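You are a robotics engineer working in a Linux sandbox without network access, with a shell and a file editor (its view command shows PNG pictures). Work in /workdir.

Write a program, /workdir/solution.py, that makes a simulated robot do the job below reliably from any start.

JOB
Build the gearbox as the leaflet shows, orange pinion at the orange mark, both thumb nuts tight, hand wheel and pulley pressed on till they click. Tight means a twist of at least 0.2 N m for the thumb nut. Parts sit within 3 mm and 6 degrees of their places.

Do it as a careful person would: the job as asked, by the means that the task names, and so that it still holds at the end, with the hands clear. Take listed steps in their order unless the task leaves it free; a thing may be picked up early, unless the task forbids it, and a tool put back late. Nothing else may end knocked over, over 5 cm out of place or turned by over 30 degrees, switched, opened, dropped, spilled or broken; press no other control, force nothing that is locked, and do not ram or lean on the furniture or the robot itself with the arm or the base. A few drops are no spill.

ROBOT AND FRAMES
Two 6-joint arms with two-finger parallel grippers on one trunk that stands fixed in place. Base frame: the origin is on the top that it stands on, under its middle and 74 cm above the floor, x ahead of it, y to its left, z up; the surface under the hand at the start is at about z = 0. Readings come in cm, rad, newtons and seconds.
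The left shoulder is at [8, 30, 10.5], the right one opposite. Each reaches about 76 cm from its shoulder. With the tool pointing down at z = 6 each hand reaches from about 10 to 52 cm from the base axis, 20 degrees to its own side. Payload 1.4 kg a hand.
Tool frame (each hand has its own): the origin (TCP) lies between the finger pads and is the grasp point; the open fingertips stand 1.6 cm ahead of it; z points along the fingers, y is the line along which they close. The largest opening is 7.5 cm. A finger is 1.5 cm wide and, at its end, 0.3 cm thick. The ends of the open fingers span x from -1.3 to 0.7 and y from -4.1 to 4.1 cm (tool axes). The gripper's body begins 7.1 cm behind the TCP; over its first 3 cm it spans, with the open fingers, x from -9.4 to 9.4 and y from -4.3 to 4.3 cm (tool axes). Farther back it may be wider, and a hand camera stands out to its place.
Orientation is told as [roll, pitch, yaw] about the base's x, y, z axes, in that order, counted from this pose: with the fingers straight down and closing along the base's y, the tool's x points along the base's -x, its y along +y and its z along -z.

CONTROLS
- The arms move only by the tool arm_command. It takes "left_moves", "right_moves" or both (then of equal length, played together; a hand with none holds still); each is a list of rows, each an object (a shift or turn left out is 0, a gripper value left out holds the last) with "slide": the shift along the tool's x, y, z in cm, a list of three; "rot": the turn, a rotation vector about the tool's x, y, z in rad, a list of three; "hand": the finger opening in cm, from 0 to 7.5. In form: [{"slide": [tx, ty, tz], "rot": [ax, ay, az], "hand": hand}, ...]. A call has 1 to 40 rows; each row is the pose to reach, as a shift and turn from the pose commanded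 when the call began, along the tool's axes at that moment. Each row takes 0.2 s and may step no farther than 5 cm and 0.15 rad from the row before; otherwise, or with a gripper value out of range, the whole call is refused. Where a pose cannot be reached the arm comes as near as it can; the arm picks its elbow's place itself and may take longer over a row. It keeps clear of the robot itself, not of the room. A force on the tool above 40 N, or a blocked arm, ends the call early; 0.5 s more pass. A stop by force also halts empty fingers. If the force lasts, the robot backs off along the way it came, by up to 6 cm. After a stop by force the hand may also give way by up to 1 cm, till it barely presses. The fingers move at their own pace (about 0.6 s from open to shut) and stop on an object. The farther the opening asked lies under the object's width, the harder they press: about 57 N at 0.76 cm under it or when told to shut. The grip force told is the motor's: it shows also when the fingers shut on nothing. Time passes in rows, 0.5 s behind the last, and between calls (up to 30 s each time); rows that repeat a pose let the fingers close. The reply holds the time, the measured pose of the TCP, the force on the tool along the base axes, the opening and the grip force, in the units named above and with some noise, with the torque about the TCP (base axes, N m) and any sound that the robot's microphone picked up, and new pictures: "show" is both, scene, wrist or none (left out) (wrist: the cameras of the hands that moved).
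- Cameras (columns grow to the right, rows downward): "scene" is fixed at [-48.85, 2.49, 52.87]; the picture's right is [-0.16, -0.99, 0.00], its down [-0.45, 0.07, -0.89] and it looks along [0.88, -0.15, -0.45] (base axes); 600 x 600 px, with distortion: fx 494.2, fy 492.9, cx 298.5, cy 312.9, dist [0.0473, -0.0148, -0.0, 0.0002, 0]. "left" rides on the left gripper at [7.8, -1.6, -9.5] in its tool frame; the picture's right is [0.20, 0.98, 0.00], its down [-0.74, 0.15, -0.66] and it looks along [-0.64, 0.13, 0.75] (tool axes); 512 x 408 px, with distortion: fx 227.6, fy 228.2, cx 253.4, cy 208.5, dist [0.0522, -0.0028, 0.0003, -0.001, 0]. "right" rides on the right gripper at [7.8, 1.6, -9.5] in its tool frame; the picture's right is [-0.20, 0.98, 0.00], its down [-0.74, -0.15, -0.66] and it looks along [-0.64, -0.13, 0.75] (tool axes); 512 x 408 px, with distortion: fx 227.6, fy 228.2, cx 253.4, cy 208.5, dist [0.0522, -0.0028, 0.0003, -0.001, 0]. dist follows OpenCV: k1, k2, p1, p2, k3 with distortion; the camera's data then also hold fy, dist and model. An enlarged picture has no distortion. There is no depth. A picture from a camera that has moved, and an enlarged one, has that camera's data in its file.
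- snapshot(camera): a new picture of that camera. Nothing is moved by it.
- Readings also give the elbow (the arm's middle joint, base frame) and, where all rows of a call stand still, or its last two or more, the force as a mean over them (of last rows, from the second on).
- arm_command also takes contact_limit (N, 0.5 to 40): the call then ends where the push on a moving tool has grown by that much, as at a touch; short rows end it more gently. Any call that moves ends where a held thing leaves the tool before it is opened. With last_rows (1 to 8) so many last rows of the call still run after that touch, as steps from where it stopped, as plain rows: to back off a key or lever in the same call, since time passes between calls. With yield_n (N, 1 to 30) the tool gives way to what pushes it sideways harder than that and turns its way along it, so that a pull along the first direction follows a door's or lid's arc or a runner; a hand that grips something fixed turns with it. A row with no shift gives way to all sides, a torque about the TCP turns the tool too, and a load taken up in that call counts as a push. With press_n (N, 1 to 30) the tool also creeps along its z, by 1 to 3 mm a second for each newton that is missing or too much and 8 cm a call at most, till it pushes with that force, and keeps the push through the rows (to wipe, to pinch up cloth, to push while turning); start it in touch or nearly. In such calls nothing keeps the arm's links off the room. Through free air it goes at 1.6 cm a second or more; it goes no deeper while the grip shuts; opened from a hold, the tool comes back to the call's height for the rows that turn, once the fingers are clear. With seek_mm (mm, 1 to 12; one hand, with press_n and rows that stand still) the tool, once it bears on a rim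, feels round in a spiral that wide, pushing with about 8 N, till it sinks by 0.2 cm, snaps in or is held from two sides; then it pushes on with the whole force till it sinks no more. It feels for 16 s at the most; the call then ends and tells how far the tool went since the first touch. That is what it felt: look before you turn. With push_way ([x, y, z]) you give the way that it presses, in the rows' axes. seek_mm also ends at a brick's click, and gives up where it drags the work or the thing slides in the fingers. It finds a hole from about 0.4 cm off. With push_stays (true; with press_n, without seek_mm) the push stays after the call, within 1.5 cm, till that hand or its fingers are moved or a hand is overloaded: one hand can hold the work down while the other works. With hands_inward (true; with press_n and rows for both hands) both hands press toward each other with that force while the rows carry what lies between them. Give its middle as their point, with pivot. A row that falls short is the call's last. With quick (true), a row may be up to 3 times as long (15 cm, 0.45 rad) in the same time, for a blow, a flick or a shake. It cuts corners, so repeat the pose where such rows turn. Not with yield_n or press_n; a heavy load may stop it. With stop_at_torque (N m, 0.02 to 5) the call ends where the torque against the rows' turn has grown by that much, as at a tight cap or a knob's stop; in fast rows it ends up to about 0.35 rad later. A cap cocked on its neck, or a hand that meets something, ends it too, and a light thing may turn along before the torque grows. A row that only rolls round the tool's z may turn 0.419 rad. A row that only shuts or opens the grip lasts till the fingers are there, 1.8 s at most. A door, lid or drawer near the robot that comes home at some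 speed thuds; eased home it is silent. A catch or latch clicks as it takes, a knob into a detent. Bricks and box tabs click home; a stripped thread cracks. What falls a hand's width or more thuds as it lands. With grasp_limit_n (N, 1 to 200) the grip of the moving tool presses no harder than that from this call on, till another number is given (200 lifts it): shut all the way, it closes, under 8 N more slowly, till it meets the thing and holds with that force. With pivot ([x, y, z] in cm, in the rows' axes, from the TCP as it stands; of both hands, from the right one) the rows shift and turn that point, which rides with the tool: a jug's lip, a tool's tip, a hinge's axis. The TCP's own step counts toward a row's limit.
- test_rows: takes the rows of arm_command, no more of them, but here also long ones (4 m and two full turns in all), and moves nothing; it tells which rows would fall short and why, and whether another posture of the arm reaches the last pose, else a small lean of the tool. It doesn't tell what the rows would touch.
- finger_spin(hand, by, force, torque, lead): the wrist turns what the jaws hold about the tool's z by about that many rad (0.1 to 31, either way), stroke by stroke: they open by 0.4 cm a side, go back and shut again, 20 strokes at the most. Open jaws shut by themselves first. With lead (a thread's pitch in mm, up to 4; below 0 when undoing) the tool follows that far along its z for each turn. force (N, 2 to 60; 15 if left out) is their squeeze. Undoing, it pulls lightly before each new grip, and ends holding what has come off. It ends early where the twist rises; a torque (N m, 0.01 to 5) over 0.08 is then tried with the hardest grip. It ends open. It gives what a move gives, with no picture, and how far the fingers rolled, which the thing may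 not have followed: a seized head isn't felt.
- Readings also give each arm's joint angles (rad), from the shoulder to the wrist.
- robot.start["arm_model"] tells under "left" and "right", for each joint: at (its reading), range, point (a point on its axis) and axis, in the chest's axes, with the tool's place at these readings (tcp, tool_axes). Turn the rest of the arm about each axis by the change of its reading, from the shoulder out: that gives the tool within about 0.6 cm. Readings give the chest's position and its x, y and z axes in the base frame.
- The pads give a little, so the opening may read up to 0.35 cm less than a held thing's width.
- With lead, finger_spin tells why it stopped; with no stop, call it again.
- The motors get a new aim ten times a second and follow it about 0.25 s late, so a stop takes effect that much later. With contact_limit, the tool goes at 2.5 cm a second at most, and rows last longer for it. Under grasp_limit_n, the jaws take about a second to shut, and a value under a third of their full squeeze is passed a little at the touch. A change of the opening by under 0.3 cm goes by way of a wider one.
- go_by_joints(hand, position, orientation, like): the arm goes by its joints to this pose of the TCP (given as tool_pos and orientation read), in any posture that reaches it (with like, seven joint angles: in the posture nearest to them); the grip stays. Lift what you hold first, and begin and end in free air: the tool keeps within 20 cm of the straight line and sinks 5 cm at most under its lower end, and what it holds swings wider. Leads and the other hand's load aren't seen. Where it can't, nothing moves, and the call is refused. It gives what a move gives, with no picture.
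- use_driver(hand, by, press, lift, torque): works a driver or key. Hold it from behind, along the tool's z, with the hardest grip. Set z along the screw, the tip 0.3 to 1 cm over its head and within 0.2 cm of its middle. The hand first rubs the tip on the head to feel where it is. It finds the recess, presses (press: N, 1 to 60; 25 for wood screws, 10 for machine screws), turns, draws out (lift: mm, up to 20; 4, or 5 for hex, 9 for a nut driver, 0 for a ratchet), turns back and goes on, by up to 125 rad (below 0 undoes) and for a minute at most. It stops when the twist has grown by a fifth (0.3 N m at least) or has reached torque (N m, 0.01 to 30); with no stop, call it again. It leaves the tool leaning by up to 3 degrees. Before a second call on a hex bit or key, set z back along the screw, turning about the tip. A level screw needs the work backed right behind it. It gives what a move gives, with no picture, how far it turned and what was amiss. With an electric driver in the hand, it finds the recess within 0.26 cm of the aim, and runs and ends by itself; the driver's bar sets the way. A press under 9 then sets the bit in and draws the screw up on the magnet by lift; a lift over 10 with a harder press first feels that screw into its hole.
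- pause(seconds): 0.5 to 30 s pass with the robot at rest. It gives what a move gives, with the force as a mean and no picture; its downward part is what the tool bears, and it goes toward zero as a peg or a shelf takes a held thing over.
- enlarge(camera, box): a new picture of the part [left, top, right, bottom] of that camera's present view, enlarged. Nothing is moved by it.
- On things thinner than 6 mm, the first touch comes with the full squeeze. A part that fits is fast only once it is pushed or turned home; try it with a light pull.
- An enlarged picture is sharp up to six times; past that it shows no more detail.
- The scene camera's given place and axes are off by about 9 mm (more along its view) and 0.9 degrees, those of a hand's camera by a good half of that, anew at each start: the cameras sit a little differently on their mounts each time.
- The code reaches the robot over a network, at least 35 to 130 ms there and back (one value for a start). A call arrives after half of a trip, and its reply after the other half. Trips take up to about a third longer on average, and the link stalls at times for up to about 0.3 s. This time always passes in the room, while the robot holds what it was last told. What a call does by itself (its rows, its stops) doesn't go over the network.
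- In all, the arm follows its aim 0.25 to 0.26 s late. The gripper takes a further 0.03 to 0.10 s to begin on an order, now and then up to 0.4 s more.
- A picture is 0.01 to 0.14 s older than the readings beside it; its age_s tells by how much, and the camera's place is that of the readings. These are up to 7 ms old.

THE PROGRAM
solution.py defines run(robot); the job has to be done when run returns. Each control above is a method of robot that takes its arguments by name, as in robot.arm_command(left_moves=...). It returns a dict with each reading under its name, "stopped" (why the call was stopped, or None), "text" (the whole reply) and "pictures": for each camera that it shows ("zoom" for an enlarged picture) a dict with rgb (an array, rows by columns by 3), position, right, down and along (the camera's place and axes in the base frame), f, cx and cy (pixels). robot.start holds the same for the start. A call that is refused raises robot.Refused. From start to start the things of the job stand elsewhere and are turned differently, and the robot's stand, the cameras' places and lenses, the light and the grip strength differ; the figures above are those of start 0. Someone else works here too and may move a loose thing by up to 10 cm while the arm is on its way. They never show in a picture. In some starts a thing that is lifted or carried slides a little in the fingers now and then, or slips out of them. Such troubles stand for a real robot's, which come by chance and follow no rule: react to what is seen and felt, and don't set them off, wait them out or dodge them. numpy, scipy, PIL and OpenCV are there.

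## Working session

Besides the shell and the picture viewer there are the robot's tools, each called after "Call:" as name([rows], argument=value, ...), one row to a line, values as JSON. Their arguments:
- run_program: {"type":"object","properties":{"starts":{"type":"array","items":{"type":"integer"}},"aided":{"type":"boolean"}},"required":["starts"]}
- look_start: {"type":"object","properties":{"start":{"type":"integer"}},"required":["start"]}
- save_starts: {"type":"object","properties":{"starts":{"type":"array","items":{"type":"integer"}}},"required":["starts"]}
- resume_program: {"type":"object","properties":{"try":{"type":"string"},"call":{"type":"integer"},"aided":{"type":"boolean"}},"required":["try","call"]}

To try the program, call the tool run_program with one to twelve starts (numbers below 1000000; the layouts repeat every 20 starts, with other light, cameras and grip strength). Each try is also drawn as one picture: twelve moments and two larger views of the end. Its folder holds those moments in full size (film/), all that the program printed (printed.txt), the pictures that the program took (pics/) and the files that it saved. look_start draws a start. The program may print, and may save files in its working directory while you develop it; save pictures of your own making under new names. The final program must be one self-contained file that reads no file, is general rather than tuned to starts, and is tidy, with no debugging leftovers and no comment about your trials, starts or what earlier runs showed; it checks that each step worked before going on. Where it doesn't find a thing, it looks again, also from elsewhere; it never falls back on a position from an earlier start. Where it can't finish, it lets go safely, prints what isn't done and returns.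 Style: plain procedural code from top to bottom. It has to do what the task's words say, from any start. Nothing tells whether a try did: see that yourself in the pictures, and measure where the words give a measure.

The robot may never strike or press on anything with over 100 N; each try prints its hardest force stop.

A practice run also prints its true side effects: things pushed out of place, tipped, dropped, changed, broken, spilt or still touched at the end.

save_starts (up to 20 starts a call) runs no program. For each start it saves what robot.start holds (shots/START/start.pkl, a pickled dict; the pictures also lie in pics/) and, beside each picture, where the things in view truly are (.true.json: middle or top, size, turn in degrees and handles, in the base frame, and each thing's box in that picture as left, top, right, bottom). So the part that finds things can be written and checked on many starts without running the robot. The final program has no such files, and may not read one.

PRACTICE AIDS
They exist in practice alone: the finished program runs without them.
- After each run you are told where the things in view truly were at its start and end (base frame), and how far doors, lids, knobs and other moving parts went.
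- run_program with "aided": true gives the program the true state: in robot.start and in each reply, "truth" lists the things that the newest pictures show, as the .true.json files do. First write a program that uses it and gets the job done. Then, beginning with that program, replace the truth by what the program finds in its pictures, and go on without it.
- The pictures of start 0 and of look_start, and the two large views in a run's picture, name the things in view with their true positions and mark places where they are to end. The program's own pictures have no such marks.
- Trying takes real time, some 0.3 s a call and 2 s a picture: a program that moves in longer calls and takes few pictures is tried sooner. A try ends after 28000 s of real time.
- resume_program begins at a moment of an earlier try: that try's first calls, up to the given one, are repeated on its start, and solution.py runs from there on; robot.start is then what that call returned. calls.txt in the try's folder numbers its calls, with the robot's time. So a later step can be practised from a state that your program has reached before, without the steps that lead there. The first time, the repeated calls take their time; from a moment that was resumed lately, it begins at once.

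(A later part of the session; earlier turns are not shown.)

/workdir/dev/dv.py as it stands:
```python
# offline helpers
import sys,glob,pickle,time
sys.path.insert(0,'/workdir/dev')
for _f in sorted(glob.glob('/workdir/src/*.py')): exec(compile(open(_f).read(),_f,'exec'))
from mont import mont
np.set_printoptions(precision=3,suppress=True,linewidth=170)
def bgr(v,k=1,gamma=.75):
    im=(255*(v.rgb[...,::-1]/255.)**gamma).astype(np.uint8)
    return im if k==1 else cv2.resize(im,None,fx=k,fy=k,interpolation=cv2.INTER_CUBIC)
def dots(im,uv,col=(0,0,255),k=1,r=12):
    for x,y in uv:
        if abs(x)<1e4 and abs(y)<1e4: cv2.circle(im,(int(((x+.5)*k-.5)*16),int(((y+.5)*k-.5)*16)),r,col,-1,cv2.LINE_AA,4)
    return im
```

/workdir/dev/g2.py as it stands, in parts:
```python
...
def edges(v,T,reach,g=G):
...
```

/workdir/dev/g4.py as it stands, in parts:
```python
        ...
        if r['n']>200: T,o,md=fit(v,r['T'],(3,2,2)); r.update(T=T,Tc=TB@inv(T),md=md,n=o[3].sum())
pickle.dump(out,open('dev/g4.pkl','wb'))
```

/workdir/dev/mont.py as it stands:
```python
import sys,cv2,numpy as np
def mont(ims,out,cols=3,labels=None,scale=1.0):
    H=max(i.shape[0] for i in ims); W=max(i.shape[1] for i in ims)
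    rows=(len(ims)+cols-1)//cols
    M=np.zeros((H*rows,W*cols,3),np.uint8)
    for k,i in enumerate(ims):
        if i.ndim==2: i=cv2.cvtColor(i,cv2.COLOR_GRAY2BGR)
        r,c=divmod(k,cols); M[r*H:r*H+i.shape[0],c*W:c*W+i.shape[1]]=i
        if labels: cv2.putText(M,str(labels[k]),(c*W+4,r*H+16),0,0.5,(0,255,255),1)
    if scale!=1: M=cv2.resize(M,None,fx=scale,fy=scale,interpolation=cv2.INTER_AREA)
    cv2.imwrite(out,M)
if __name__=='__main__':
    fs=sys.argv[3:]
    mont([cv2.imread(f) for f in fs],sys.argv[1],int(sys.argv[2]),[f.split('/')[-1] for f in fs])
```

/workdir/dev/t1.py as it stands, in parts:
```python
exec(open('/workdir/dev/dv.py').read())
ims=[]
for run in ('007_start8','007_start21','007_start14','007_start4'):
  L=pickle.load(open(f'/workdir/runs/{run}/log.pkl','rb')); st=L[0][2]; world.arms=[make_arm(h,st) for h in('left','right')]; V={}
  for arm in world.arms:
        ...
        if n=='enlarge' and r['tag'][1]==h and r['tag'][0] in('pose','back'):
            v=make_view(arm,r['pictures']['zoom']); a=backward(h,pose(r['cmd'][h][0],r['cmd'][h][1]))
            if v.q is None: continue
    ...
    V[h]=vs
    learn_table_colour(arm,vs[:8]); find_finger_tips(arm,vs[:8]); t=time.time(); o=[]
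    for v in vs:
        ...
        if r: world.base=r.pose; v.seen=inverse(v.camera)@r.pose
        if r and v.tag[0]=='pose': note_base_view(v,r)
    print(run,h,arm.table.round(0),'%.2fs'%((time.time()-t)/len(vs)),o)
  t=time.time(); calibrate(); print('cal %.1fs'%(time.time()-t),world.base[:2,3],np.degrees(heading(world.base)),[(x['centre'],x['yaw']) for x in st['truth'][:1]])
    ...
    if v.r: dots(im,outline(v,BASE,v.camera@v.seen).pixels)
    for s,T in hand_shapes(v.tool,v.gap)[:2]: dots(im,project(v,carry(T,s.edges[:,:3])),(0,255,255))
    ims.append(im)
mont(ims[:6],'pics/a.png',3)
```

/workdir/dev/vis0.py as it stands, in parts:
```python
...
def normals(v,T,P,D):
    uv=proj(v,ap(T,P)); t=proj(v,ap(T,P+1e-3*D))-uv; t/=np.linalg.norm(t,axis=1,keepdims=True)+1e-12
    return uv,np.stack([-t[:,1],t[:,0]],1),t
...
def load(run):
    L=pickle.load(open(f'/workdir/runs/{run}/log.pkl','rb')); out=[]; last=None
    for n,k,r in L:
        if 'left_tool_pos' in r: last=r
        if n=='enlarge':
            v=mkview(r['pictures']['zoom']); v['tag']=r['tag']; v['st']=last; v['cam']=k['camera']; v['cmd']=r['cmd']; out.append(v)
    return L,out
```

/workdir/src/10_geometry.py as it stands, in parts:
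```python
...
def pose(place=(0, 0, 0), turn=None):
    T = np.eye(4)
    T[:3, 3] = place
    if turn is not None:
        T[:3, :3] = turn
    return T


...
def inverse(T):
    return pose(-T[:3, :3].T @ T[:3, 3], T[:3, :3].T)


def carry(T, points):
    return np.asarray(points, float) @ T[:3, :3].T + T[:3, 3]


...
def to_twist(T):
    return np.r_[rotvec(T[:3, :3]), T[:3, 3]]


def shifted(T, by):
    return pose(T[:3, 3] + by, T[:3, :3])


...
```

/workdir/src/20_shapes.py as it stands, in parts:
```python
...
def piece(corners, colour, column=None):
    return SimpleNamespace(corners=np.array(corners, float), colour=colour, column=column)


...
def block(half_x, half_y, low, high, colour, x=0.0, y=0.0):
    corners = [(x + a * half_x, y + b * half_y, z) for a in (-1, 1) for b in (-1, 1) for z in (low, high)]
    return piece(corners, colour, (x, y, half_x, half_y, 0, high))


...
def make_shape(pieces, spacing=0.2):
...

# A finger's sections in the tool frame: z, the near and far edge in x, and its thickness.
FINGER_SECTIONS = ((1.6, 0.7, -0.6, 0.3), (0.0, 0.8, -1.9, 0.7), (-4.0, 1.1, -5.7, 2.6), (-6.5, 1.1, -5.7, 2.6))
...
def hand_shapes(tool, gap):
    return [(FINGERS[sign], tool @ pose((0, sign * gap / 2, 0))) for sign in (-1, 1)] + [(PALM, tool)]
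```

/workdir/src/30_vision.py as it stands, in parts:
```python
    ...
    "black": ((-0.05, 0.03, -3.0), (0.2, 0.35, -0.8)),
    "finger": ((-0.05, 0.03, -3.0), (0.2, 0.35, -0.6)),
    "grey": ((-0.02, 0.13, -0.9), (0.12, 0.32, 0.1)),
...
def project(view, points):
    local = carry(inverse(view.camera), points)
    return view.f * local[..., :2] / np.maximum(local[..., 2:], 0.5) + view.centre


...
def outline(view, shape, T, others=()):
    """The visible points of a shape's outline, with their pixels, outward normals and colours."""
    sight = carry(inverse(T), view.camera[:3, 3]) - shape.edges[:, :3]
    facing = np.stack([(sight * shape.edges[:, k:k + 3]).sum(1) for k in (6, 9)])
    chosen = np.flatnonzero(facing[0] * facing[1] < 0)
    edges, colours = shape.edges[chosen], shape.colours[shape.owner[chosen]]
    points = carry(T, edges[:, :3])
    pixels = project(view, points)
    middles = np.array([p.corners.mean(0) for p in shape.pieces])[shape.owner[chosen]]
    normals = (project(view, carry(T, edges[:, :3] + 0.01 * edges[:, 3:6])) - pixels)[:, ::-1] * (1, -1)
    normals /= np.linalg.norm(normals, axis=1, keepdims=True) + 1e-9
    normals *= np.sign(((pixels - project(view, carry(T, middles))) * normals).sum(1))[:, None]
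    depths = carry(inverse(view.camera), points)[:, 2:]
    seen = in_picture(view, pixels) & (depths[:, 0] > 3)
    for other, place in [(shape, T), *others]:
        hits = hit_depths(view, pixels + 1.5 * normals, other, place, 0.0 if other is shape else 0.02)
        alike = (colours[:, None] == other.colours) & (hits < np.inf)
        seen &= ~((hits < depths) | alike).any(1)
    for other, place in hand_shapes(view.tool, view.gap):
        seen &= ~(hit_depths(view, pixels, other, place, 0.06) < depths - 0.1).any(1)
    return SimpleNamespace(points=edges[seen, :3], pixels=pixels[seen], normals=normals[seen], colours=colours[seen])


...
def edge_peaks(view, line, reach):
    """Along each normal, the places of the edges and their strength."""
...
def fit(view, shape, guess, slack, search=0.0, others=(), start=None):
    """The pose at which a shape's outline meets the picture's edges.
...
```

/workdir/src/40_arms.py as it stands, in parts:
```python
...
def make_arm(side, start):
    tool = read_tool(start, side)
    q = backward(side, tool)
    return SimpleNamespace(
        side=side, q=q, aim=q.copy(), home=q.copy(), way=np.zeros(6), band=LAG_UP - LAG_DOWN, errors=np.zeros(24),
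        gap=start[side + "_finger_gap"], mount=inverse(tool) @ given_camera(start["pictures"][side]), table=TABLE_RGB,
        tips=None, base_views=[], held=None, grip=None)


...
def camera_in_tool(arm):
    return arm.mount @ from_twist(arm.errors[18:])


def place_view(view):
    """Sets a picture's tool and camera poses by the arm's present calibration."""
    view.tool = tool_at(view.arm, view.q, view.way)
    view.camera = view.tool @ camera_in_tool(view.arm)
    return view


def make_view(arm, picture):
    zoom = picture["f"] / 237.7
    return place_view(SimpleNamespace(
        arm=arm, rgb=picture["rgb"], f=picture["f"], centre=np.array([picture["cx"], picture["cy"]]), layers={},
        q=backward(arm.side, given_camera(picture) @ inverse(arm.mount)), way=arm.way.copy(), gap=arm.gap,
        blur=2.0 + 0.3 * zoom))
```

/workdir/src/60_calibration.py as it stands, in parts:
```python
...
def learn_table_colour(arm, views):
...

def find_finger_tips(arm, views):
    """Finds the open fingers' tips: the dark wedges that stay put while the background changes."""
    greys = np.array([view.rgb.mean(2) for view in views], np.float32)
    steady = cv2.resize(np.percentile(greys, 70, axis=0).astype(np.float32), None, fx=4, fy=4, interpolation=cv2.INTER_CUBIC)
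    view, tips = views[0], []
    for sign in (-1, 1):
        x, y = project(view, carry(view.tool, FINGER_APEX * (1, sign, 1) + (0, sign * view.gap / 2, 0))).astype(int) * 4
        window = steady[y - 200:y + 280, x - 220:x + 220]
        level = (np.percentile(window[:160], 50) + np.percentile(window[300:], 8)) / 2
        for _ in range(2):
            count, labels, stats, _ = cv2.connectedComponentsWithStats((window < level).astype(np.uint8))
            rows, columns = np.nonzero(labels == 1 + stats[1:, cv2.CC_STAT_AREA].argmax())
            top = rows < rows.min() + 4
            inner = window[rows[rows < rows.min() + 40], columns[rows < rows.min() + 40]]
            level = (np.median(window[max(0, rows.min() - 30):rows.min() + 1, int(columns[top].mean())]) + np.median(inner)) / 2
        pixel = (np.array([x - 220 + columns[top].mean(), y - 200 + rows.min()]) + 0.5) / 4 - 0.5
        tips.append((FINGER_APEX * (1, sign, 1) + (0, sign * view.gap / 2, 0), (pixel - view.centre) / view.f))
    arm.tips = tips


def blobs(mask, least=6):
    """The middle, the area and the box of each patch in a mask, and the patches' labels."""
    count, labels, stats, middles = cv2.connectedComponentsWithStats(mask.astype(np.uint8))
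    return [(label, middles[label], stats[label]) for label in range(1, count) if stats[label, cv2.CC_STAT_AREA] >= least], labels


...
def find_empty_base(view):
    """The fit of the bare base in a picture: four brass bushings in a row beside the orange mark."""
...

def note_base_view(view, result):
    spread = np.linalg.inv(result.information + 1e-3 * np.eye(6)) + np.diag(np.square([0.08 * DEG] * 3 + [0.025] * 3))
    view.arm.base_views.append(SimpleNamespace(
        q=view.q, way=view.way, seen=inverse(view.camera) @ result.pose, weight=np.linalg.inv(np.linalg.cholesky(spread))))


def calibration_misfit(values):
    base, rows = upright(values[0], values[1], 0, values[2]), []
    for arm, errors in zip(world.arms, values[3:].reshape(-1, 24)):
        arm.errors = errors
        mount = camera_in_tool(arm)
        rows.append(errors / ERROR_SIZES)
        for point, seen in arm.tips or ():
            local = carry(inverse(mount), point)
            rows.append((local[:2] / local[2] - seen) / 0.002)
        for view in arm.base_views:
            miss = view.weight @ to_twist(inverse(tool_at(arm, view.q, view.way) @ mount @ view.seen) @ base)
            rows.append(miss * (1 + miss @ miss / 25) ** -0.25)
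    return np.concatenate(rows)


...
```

View /workdir/pics/a.png

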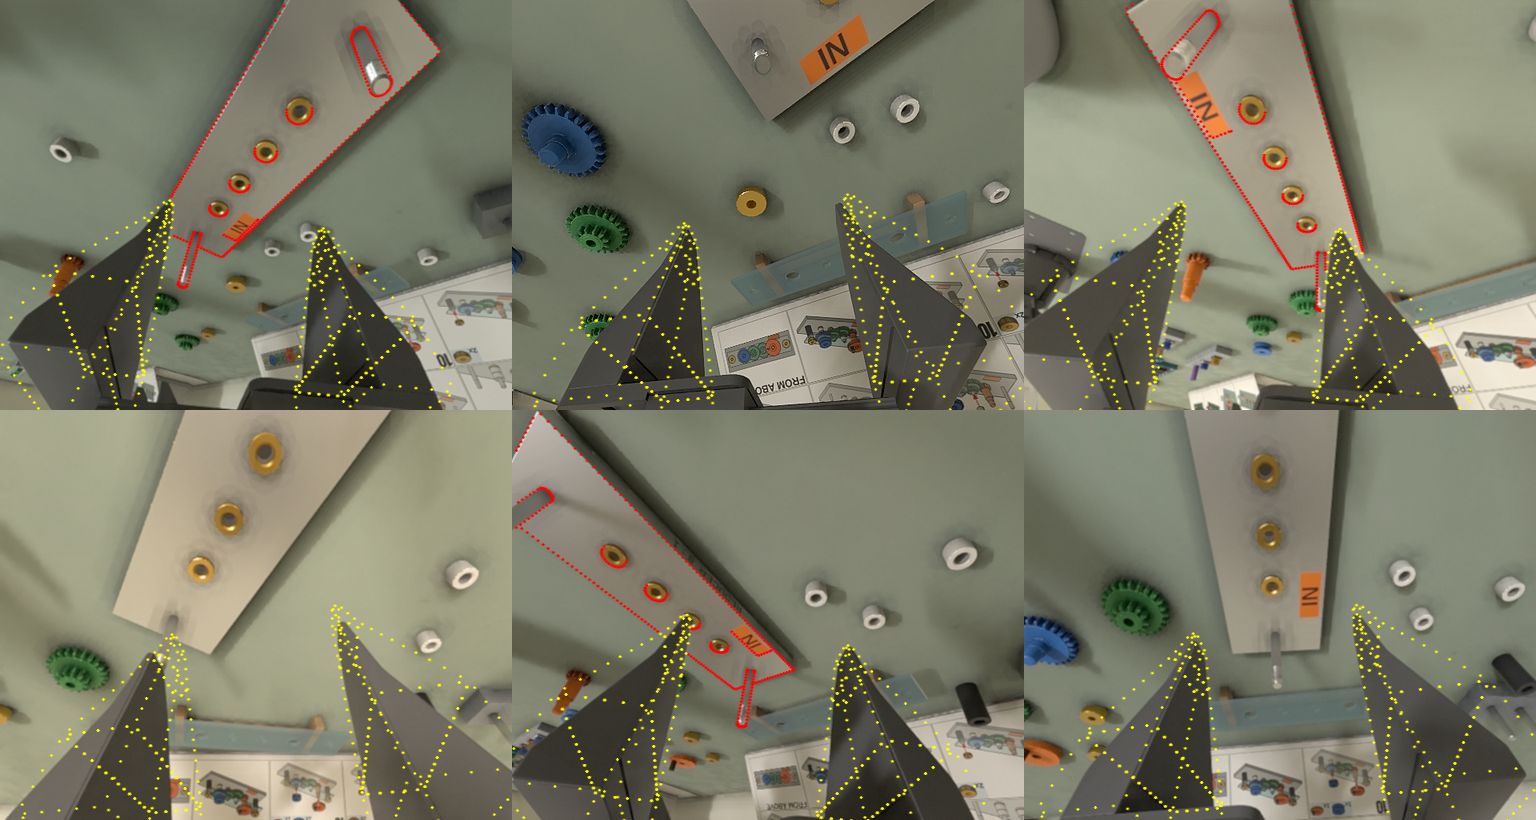

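```bash
cd /workdir && python3 - <<'E'
s=open('src/30_vision.py').read()
s=s.replace("seen &= ~((hits < depths) | alike).any(1)","seen &= ~((hits < depths - 0.25) | alike).any(1)")
s=s.replace("""    for other, place in hand_shapes(view.tool, view.gap):
        seen &=""","""    for other, place in () if "finger" in shape.colours else hand_shapes(view.tool, view.gap):
        seen &=""")
s=s.replace('"finger": ((-0.05, 0.03, -3.0), (0.2, 0.35, -0.6))','"finger": ((0.0, 0.06, -3.0), (0.2, 0.35, -0.2))')
open('src/30_vision.py','w').write(s)
E
cat > dev/t2.py <<'E'
exec(open('/workdir/dev/dv.py').read())
def secs(p): return ((1.6,0.7,p[0],p[1],p[1]),(p[2],p[3],p[4],p[5],p[6]),(p[7],p[8],p[9],p[10],p[11]),(-6.0,p[8],p[9],p[10],p[11]))
def corners(p,sign,gap): 
    S=[[(x,sign*(y+gap/2),z) for x,t in((near,tn),(far,tf)) for y in (0,t)] for z,near,far,tn,tf in secs(p)]
    return [np.array(a+b) for a,b in zip(S,S[1:])]
def fshape(p,gap): return make_shape([piece(c,'finger') for s in(-1,1) for c in corners(p,s,gap)],0.25)
p=np.array([-.6,.22,0,.8,-1.9,.65,.35,-4,1.1,-5.5,2.3,1.])
V=[];arms=[]
for run in ('007_start8','007_start21','007_start14','007_start4'):
  L=pickle.load(open(f'/workdir/runs/{run}/log.pkl','rb')); st=L[0][2]
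  for h in('left','right'):
    arm=make_arm(h,st); vs=[]; arms.append(arm)
    for n,k,r in L:
        if h+'_finger_gap' in r: arm.gap=r[h+'_finger_gap']
        if n=='enlarge' and r['tag'][1]==h and r['tag'][0] in('full','fing') and r['tag'][2] in(7.5,4,2):
            v=make_view(arm,r['pictures']['zoom']); v.tag=r['tag']; vs.append(v)
    vs=vs[:6]; learn_table_colour(arm,vs[::2])
    v=vs[0]; sh=fshape(p,v.gap); best=None
    for d in np.arange(-2,2.1,.7):
        r=fit(v,sh,v.tool,(.012,.012,.012,1,1,1),1.3,start=shifted(v.tool,v.camera[:3,2]*d))
        if best is None or r.found>best.found: best=r
    arm.errors[18:]=to_twist(inverse(arm.mount)@inverse(best.pose)@v.camera); print(run,h,best.found,arm.errors[18:])
    V+=[place_view(v) for v in vs]
def segs(p,gap):
    C=np.array([c for s in(-1,1) for c in corners(p,s,gap)]); return C
for it,reach in enumerate((10,8,6,4,4,3)):
    obs=[]
    for v in V:
        sh=fshape(p,v.gap); l=outline(v,sh,v.tool); keep=(l.points[:,2]>-4.4); l=SimpleNamespace(**{k:x[keep] for k,x in vars(l).items()})
        pl,stg=edge_peaks(v,l,reach); w=stg*np.exp(-.5*(pl/reach*1.6)**2); i=w.argmax(1); ok=w.max(1)>.12
        C=segs(p,v.gap).reshape(-1,3); 
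        # barycentric on the nearest corner pair
        W=np.zeros((len(l.points),len(C))); pairs=np.array([(k*8+a,k*8+b) for k in range(6) for a in range(8) for b in range(a)]); A,B=C[pairs[:,0]],C[pairs[:,1]]
        t=np.clip(((l.points[:,None]-A)*(B-A)).sum(2)/((B-A)**2).sum(1),0,1); d=np.linalg.norm(A+t[...,None]*(B-A)-l.points[:,None],axis=2); j=d.argmin(1); r_=np.arange(len(j))
        W[r_,pairs[j,0]]=1-t[r_,j]; W[r_,pairs[j,1]]=t[r_,j]
        obs.append((v,W[ok],(l.pixels+l.normals*pl[r_,i][:,None])[ok],l.normals[ok]))
    def f(x):
        o=[]
        for k,a in enumerate(arms): a.errors[18:]=x[12+6*k:18+6*k]; o.append(a.errors[18:]/ERROR_SIZES[18:]*3); a.X=inverse(camera_in_tool(a))
        for v,W,e,n in obs:
            P=carry(v.arm.X,W@segs(x[:12],v.gap).reshape(-1,3)); o.append(((P[:,:2]/P[:,2:]*v.f+v.centre-e)*n).sum(1))
        return np.concatenate(o+[(x[:12]-p0)*2])
    if it==0: p0=p.copy()
    s=least_squares(f,np.r_[p,np.concatenate([a.errors[18:] for a in arms])],loss='soft_l1',f_scale=.5,max_nfev=15); p=s.x[:12]; f(s.x); [place_view(v) for v in V]
    print(p.round(2),np.median(abs(s.fun)))
for a in arms: print(np.degrees(a.errors[18:21]).round(2),a.errors[21:].round(2))
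ims=[dots(bgr(v),outline(v,fshape(p,v.gap),v.tool).pixels,(0,255,255),r=8) for v in (V[0],V[1],V[5],V[18],V[21],V[32])]
mont(ims,'pics/a.png',3)
E
time python3 dev/t2.py
```

```text
007_start8 left 0.32272727272727275 [ 0.014 -0.008 -0.013  0.516 -0.667 -0.228]
007_start8 right 0.31390134529147984 [ 0.003 -0.011  0.022  0.323 -0.684 -0.611]
007_start21 left 0.26605504587155965 [ 0.009 -0.004  0.002  0.88  -0.89   0.237]
007_start21 right 0.3515151515151515 [ 0.012  0.011  0.016  0.238 -0.687  2.002]
007_start14 left 0.24019607843137256 [ 0.027 -0.009  0.006  0.317 -0.391  1.172]
007_start14 right 0.3574660633484163 [ 0.003  0.003  0.026 -0.01  -0.884  0.398]
007_start4 left 0.30985915492957744 [ 0.02   0.019 -0.015 -0.38  -0.594  0.973]
007_start4 right 0.3063063063063063 [-0.018 -0.007 -0.003  0.038 -0.512  0.048]
[-0.81  0.27 -0.2   0.64 -2.05  0.63  0.35 -4.5   1.   -5.05  2.21  1.  ] 0.9216434895073197
[-0.56  0.28 -0.72  0.68 -2.31  0.68  0.38 -5.03  0.84 -4.81  2.34  1.  ] 0.573874992146548
[-0.48  0.27 -0.89  0.69 -2.39  0.72  0.41 -2.47  0.74 -3.18  1.34  1.  ] 0.44734796289153406
[-0.47  0.27 -0.97  0.74 -2.4   0.72  0.35 -2.66  0.8  -3.29  1.36  0.99] 0.4197481059124505
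[-0.46  0.27 -1.    0.73 -2.44  0.73  0.44 -2.81  0.81 -3.4   1.4   1.24] 0.40452502211588814
[-0.47  0.27 -1.04  0.72 -2.47  0.74  0.72 -2.89  0.79 -3.48  1.45  1.75] 0.3434816015017975
[-0.02 -0.06 -0.89] [ 0.33 -0.16 -0.69]
[-0.    0.   -0.04] [ 0.18 -0.22 -0.88]
[-0.01  0.05 -0.29] [ 0.69 -0.29 -0.43]
[-0.17 -0.12 -0.35] [ 0.37 -0.98  1.97]
[-0.25  0.18 -1.11] [-0.17 -0.65  0.02]
[-0.29 -0.37 -0.28] [ 0.09 -0.44 -0.04]
[-0.31 -0.25  0.18] [-0.05 -0.67  0.64]
[-0.07 -0.48 -0.05] [ 0.09  0.26 -0.18]
real	0m13.391s
user	0m19.292s
sys	0m0.471s
```

View /workdir/pics/a.png

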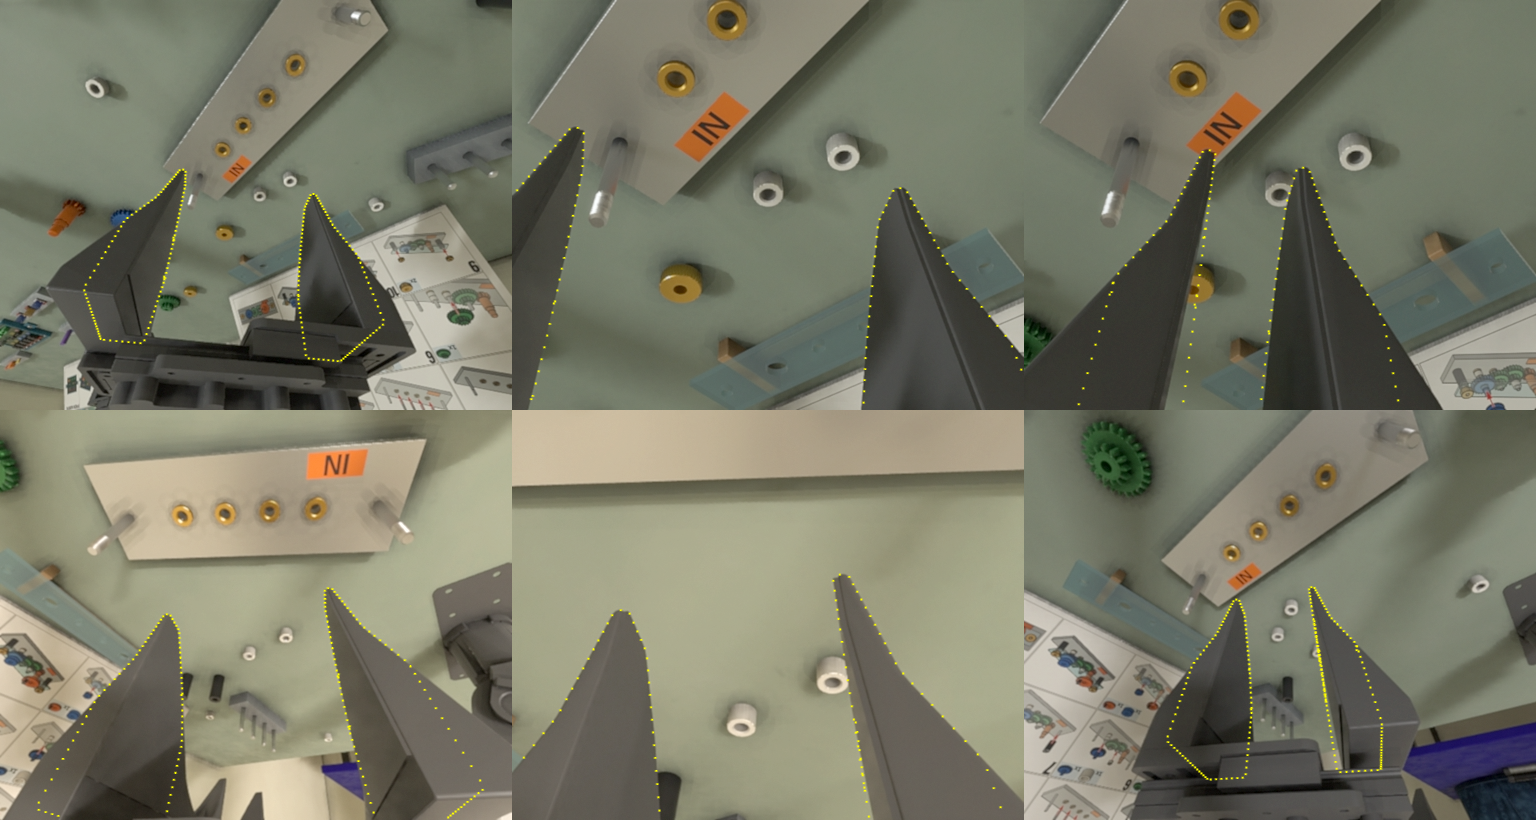

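```bash
cd /workdir && sed -i 's/(p\[7\],p\[8\],p\[9\],p\[10\],p\[11\]),(-6.0/(-5.0,p[8],p[9],p[10],p[11]),(-6.5/; s/^p=np.array.*/p=np.array([-.47,.27,-1.04,.72,-2.47,.74,.72,-4,.9,-4.6,2.3,2.3])/; s/l.points\[:,2\]>-4.4/l.points[:,2]>-4.9/' dev/t2.py && cat >> dev/t2.py <<'E'
R=[]
for s in range(60):
    try: st=pickle.load(open(f'/workdir/shots/{s}/start.pkl','rb'))
    except: continue
    for h in('left','right'):
        arm=make_arm(h,st); P=dict(st['pictures'][h]); K=np.array([[P['f'],0,P['cx']],[0,P['fy'],P['cy']],[0,0,1]]); K2=K.copy(); K2[1,1]=P['f']
        P['rgb']=cv2.undistort(P['rgb'],K,P['dist'],None,K2); v=make_view(arm,P); learn_table_colour(arm,[v]); best=None
        if s==0: sh=make_shape([piece(c,'finger') for s_ in(-1,1) for c in corners(p,s_,7.5)[:2]],0.25)
        for d in np.arange(-2,2.1,1):
            r=fit(v,sh,v.tool,(.012,.012,.012,1,1,1),1.3,start=shifted(v.tool,v.camera[:3,2]*d))
            if best is None or r.found>best.found: best=r
        R.append(np.r_[best.found,to_twist(inverse(best.pose)@v.tool)*np.r_[[1/DEG]*3,1,1,1],to_twist(inverse(arm.mount)@inverse(best.pose)@v.camera)[3:]])
R=np.array(R); print(np.percentile(R[:,0],[5,25,50,75])); g=R[:,0]>.45; print(g.sum(),R[g].mean(0),R[g].std(0),np.median(R[g],0),abs(R[g]).max(0))
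E
time python3 dev/t2.py | tail -14
```

```text
[-0.5   0.25 -1.1   0.74 -2.53  0.73  1.95 -4.    0.75 -4.6   2.37  2.3 ] 0.42196128928477594
[-0.49  0.26 -1.11  0.74 -2.54  0.74  1.89 -4.    0.72 -4.56  2.39  2.3 ] 0.3658098555495244
[-0.48  0.26 -1.11  0.74 -2.55  0.74  1.83 -4.    0.71 -4.55  2.4   2.3 ] 0.3484587553743817
[-0.48  0.26 -1.12  0.73 -2.56  0.74  1.8  -4.    0.7  -4.45  2.4   2.3 ] 0.30919933669852423
[ 0.15  0.1  -0.88] [ 0.29 -0.12 -0.68]
[ 0.22 -0.32 -0.03] [ 0.26 -0.17 -0.86]
[ 0.01  0.08 -0.15] [ 0.68 -0.28 -0.41]
[-0.07 -0.33 -0.37] [ 0.41 -0.96  1.98]
[-0.16  0.36 -1.05] [-0.21 -0.63  0.04]
[-0.17 -0.55 -0.3 ] [ 0.14 -0.41 -0.02]
[-0.12 -0.09  0.21] [-0.08 -0.63  0.66]
[ 0.2  -0.66 -0.1 ] [ 0.13  0.32 -0.16]
[0.52  0.585 0.61  0.624]
117 [ 0.602 -0.05  -0.18  -0.052  0.111  0.028  0.163  0.013 -0.239  0.05 ] [0.035 0.42  0.327 0.599 0.45  0.306 0.479 0.337 0.311 0.579] [ 0.61  -0.024 -0.192  0.003  0.145  0.037  0.164  0.031 -0.226  0.016] [0.672 1.182 0.913 1.409 1.351 1.031 2.149 1.131 1.146 2.019]
real	0m22.002s
user	0m24.877s
sys	0m0.916s
```

```bash
cd /workdir && python3 - <<'E'
s=open('src/20_shapes.py').read()
i=s.index("# A finger's sections")
s=s[:i]+'''# A finger's sections in the tool frame: z, then x and thickness of its near and of its far edge.
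FINGER_SECTIONS = ((1.48, 0.62, 0.26, -0.56, 0.26), (-1.24, 0.65, 0.74, -2.64, 1.7),
                   (-5.1, 0.62, 2.4, -4.55, 2.3), (-6.6, 0.62, 2.4, -4.55, 2.3))
WIDEST = 7.5


def finger_pieces(sign, gap=0.0):
    sections = [[(x, sign * (gap / 2 + y), z) for x, thick in (edges[:2], edges[2:]) for y in (0, thick)]
                for z, *edges in FINGER_SECTIONS]
    return [piece(a + b, "finger") for a, b in zip(sections, sections[1:])]


FINGERS = {sign: make_shape(finger_pieces(sign), 1.0) for sign in (-1, 1)}
OPEN_FINGERS = make_shape(finger_pieces(-1, WIDEST)[:2] + finger_pieces(1, WIDEST)[:2], 0.25)
PALM = make_shape([block(5.2, 5.5, -10.0, -5.0, "finger", -4.2)], 2.0)


def hand_shapes(tool, gap):
    return [(FINGERS[sign], tool @ pose((0, sign * gap / 2, 0))) for sign in (-1, 1)] + [(PALM, tool)]
'''
open('src/20_shapes.py','w').write(s)
s=open('src/60_calibration.py').read()
i=s.index("def find_finger_tips"); j=s.index("def blobs")
s=s[:i]+'''def sighting(view, result, turn_noise, shift_noise):
    """A fitted pose as the camera sees it, weighted by how sure it is."""
    spread = np.linalg.inv(result.information + 1e-3 * np.eye(6)) + np.diag(np.repeat([turn_noise, shift_noise], 3) ** 2)
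    return SimpleNamespace(q=view.q, way=view.way, seen=inverse(view.camera) @ result.pose,
                           weight=np.linalg.inv(np.linalg.cholesky(spread)))


def find_fingers(arm, views):
    """Finds the open fingers, which stay put in the pictures while the background changes."""
    steady = SimpleNamespace(**{**vars(views[0]), "layers": {}})
    steady.rgb = np.median([view.rgb for view in views], axis=0)
    starts = [shifted(steady.tool, steady.camera[:3, 2] * depth) for depth in np.arange(-2.4, 2.5, 0.8)]
    results = [fit(steady, OPEN_FINGERS, steady.tool, (0.012, 0.012, 0.012, 1, 1, 1), 1.5, start=T) for T in starts]
    best = max(results, key=lambda result: result.found)
    if best.found > 0.4:
        arm.fingers = sighting(steady, best, 0.4 * DEG, 0.02)
        arm.errors[18:] = to_twist(inverse(arm.fingers.seen @ arm.mount))


'''+s[j:]
i=s.index("def note_base_view"); j=s.index("def calibration_misfit")
s=s[:i]+s[j:]
s=s.replace('''        for point, seen in arm.tips or ():
            local = carry(inverse(mount), point)
            rows.append((local[:2] / local[2] - seen) / 0.002)
''','''        if arm.fingers:
            rows.append(arm.fingers.weight @ to_twist(inverse(mount @ arm.fingers.seen)))
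''')
open('src/60_calibration.py','w').write(s)
s=open('src/40_arms.py').read().replace("tips=None","fingers=None"); open('src/40_arms.py','w').write(s)
s=open('dev/t1.py').read().replace("find_finger_tips","find_fingers").replace("note_base_view(v,r)","arm.base_views.append(sighting(v,r,.08*DEG,.025))").replace("    for s,T in hand_shapes(v.tool,v.gap)[:2]: dots(im,project(v,carry(T,s.edges[:,:3])),(0,255,255))\n","    dots(im,outline(v,OPEN_FINGERS,v.tool).pixels,(0,255,255))\n").replace("%((time.time()-t)/len(vs)),o)","%((time.time()-t)/len(vs)),o[:10])")
open('dev/t1.py','w').write(s)
E
python3 dev/t1.py
```

```text
007_start8 left [88. 96. 79.] 0.05s [0.86, 0.93, 0.83, 0.89, 0.96, 0.86, 0.88, 0.88, 0.86, 0.85]
007_start8 right [89. 94. 76.] 0.03s [None, 0.86, None, None, None, None, None, None, None, None]
cal 1.4s [26.828  8.237] 101.51502848350239 [([26.0, 7.7, 3.7], 100.0)]
left [ 1.28 -0.61 -0.8  -1.55 -0.36  2.28 -0.    0.1   0.24  0.38  0.24  0.   -0.21 -0.07 -0.03 -0.05 -0.12 -0.14  0.46  0.08 -0.24] [ 0.29  0.06 -0.74] 
   fit [0.35 0.28 0.14 0.23 0.32 0.69] held out [-0.21 -0.19  0.12 -0.07 -0.26 -0.28] [0.2  0.06 0.1  0.32 0.23 0.16]
right [ 0.84  0.82 -0.63 -2.06  1.77  1.27  0.    0.06 -0.04 -0.01  0.    0.    0.    0.    0.    0.    0.    0.    0.03 -0.4   0.07] [ 0.31 -0.07 -0.9 ] 
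   fit [0. 0. 0. 0. 0. 0.] held out [ 0.17  0.28 -0.1  -2.82  2.14 -2.63] [0.51 0.18 0.11 0.38 0.67 0.32]
007_start21 left [130. 135. 108.] 0.06s [0.89, 0.88, 0.83, 0.87, 0.89, 0.9, 0.86, 0.92, 0.82, 0.83]
007_start21 right [143. 144. 112.] 0.04s [0.89, None, None, None, None, None, 0.93, None, None, 0.88]
cal 1.8s [21.507  2.286] -29.428859812377485 [([20.9, 2.5, 3.7], -30.0)]
left [-0.14 -1.16  0.95 -2.81 -1.23 -4.62  0.    0.12  0.13  0.16  0.39 -0.   -0.21 -0.19 -0.11 -0.03 -0.09 -0.14  0.59  0.68 -0.27] [ 0.53 -0.02 -0.47] 
   fit [0.4  0.33 0.13 0.57 0.28 0.79] held out [-0.45  0.29  0.03 -0.38  0.37 -0.59] [0.06 0.09 0.1  0.43 0.33 0.58]
right [ 1.61  0.4  -0.46 -1.94  4.32 -2.    0.    0.02  0.04  0.03 -0.19  0.    0.    0.    0.    0.    0.    0.    0.28 -0.45 -0.37] [ 0.48 -0.77  1.97] 
   fit [0.08 0.06 0.13 0.9  0.24 0.14] held out [-0.14  0.02  0.09  1.24 -0.47  0.14] [0.07 0.05 0.11 0.54 0.31 0.27]
007_start14 left [ 98. 101.  83.] 0.04s [None, 0.85, 0.88, 0.93, 0.88, None, 0.98, 0.92, 0.97, None]
007_start14 right [ 96. 102.  86.] 0.04s [0.83, 0.88, None, None, None, None, 0.82, None, None, 0.87]
cal 1.3s [23.67  -3.918] 177.05899306844518 [([23.3, -3.8, 3.7], 176.0)]
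left [-0.02 -0.32  1.16 -1.22 -1.13 -3.5  -0.    0.01  0.01  0.39  0.16  0.   -0.    0.    0.    0.    0.    0.    0.35  0.21 -0.89] [-0.16 -0.43  0.  ] 
   fit [0.18 0.18 0.18 0.6  0.46 0.58] held out [ 0.23 -0.23 -0.07  0.02 -0.14  0.31] [0.09 0.09 0.1  0.55 0.51 0.44]
right [ 1.99 -0.35 -0.08 -1.34  2.85 -1.24  0.    0.11 -0.02 -0.01 -0.25  0.    0.    0.    0.    0.    0.    0.   -0.43 -0.66 -0.14] [ 0.2  -0.34 -0.02] 
   fit [0.29 0.13 0.14 0.59 0.34 0.27] held out [ 0.33  0.32  0.07 -0.53  1.53  0.14] [0.12 0.05 0.13 0.56 0.26 0.21]
007_start4 left [88. 93. 72.] 0.03s [None, None, None, None, None, None, None, 0.95, 0.96, None]
007_start4 right [84. 90. 71.] 0.04s [0.87, 0.95, 0.98, None, None, None, 0.92, 0.88, None, 0.91]
cal 1.6s [20.844 -8.13 ] 144.91253240929905 [([21.3, -8.1, 3.7], 144.0)]
left [-0.49  0.7   0.94  0.68 -3.08 -1.42  0.   -0.08  0.08 -0.01 -0.01  0.    0.   -0.    0.    0.   -0.    0.    0.29  0.43  0.06] [-0.22 -0.43  0.63] 
   fit [0.34 0.27 0.03 0.13 0.41 0.56] held out [ 0.25  0.53  0.07  1.14  0.18 -0.77] [0.11 0.13 0.09 0.66 0.26 0.63]
right [ 2.98 -0.48 -0.22 -1.17  3.12 -1.46  0.    0.08  0.18  0.34 -0.09  0.    0.    0.    0.    0.    0.    0.    0.32 -0.36 -0.03] [ 0.08  0.49 -0.27] 
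   fit [0.37 0.38 0.4  0.87 0.58 1.05] held out [-0.09  0.19  0.2  -0.55 -0.3   0.37] [0.07 0.05 0.14 0.69 0.25 0.2 ]
```

```bash
cd /workdir && cat dev/g3.py | head -30; cat dev/g4.py; cat > dev/t3.py <<'E'
exec(open('/workdir/dev/dv.py').read())
old=pickle.load(open('dev/g4.pkl','rb'))
run='007_start21'; L=pickle.load(open(f'/workdir/runs/{run}/log.pkl','rb')); st=L[0][2]; arm=make_arm('left',st); vs=[]
for n,k,r in L:
    if n=='enlarge' and r['tag'][:2]==('pose','left'): v=make_view(arm,r['pictures']['zoom']); v.tag=r['tag']; vs.append(v)
learn_table_colour(arm,vs); ims=[]
for v in vs:
    r=find_empty_base(v); o=[x for x in old[run][1] if x['tag']==v.tag][0]
    To=v.camera@o['T']; r2=fit(v,BASE,To,(1,1,1,5,5,5),0)
    print(to_twist(inverse(To)@r.pose)*np.r_[[1/DEG]*3,[10]*3],to_twist(inverse(To)@r2.pose)*np.r_[[1/DEG]*3,[10]*3])
    if len(ims)<2:
        l=outline(v,BASE,r.pose); pl,s=edge_peaks(v,l,4); i=(s*np.exp(-.5*(pl/2)**2)).argmax(1); d=pl[np.arange(len(i)),i]; im=bgr(v,2)
        for p,n,x,w in zip(l.pixels,l.normals,d,s.max(1)):
            a=((p+.5)*2-.5)*16; b=a+n*x*16*16
            cv2.line(im,tuple(map(int,a)),tuple(map(int,b)),(0,0,255) if w>.15 else (255,0,0),1,cv2.LINE_AA,4)
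        ims.append(im[:620,100:950])
mont(ims,'pics/a.png',2)
E
python3 dev/t3.py
```

```text
from g2 import *
import g2
from scipy.sparse import lil_matrix
out=pickle.load(open('dev/g2.pkl','rb')); allres={}
for run,(TB,res) in out.items():
    L,V=load(run); V=[v for v in V if v['tag'][0] in('pose','back')]
    for h in('left','right'):
        idx=[i for i,r in enumerate(res) if r['tag'][1]==h]; good=[i for i in idx if res[i]['n']>220]
        if not good: print(run,h,'none'); continue
        D=np.median([T2d(inv(res[i]['Tr'])@res[i]['Tc']) for i in good],0)
        for i in idx:
            if res[i]['n']<=220:
                v=dict(V[i]); v['T']=v['T']@d2T(D); T,(P,n,e,ok,kind),md=fit(v,init(v,TB))
                res[i].update(T=T,Tc=TB@inv(T),n=ok.sum(),md=md)
        use=[i for i in idx if res[i]['n']>200][:13]
        keys=['pitch','stud','rb','zb','top','lx','ly','lw','lh','rs']
        obs=[edges(V[i],res[i]['T'],2) for i in use]
        def f(x):
            g=dict(zip(keys,x[:10])); o=[]
            for k,i in enumerate(use):
                v=V[i]; P0,n,e,ok,kind=obs[k]; P=model(inv(res[i]['T'])[:3,3],g)[0]
                Pc=ap(res[i]['T']@d2T(x[14+6*k:20+6*k]),P); xy=Pc[:,:2]/Pc[:,2:]
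                xy=xy*(1+x[10]+x[13]*(xy**2).sum(1,keepdims=True))+x[11:13]
                o.append((((xy*v['f']+v['c']-e)*n).sum(1)*np.where(kind=='any',.5,1))[ok])
            return np.concatenate(o)
        x0=np.r_[[G[k] for k in keys],np.zeros(4+6*len(use))]
        N=[o[3].sum() for o in obs]; S=lil_matrix((sum(N),len(x0))); S[:,:14]=1; a=0
        for k,m in enumerate(N): S[a:a+m,14+6*k:20+6*k]=1; a+=m
        from scipy.optimize._numdiff import approx_derivative, group_columns
        x=x0.copy(); grp=group_columns(S)
from g2 import *
from kin import *
G.update(rb=.8,zb=1.6,top=7.2,rs=.39,pitch=3.645)
out=pickle.load(open('dev/g3.pkl','rb'))
for run,(TB,res) in out.items():
    L,V=load(run); V=[v for v in V if v['tag'][0] in('pose','back')]
    for v,r in zip(V,res):
        if r['n']>200: T,o,md=fit(v,r['T'],(3,2,2)); r.update(T=T,Tc=TB@inv(T),md=md,n=o[3].sum())
pickle.dump(out,open('dev/g4.pkl','wb'))
[ 0.336 -0.133  0.045  0.058  0.092 -0.335] [ 0.337 -0.13   0.045  0.054  0.092 -0.329]
[-0.038 -0.013  0.006 -0.093 -0.137 -0.306] [-0.044 -0.011  0.005 -0.092 -0.14  -0.309]
[ 0.48   0.443 -0.223 -0.552  0.587  0.899] [ 0.492  0.449 -0.228 -0.556  0.595  0.918]
[-0.076 -0.048  0.054 -0.004  0.041 -0.384] [-0.077 -0.042  0.054 -0.004  0.041 -0.381]
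[-0.239 -0.116  0.086 -0.051 -0.108 -0.404] [-0.276 -0.101  0.079 -0.045 -0.121 -0.424]
[ 0.096 -0.001  0.057  0.024  0.033 -0.233] [ 0.058  0.015  0.062  0.015  0.012 -0.179]
[-0.296  0.119 -0.045  0.     0.131 -0.065] [-0.302  0.123 -0.048  0.001  0.131 -0.056]
[-0.348 -0.042  0.031  0.102 -0.055 -0.427] [-0.347 -0.028  0.029  0.085 -0.054 -0.379]
[ 0.039  0.012  0.011 -0.17   0.027 -0.024] [ 0.039  0.022  0.011 -0.171  0.027 -0.012]
[ 0.893 -0.412 -0.088  0.34   0.565 -1.252] [ 0.893 -0.405 -0.082  0.339  0.556 -1.229]
```

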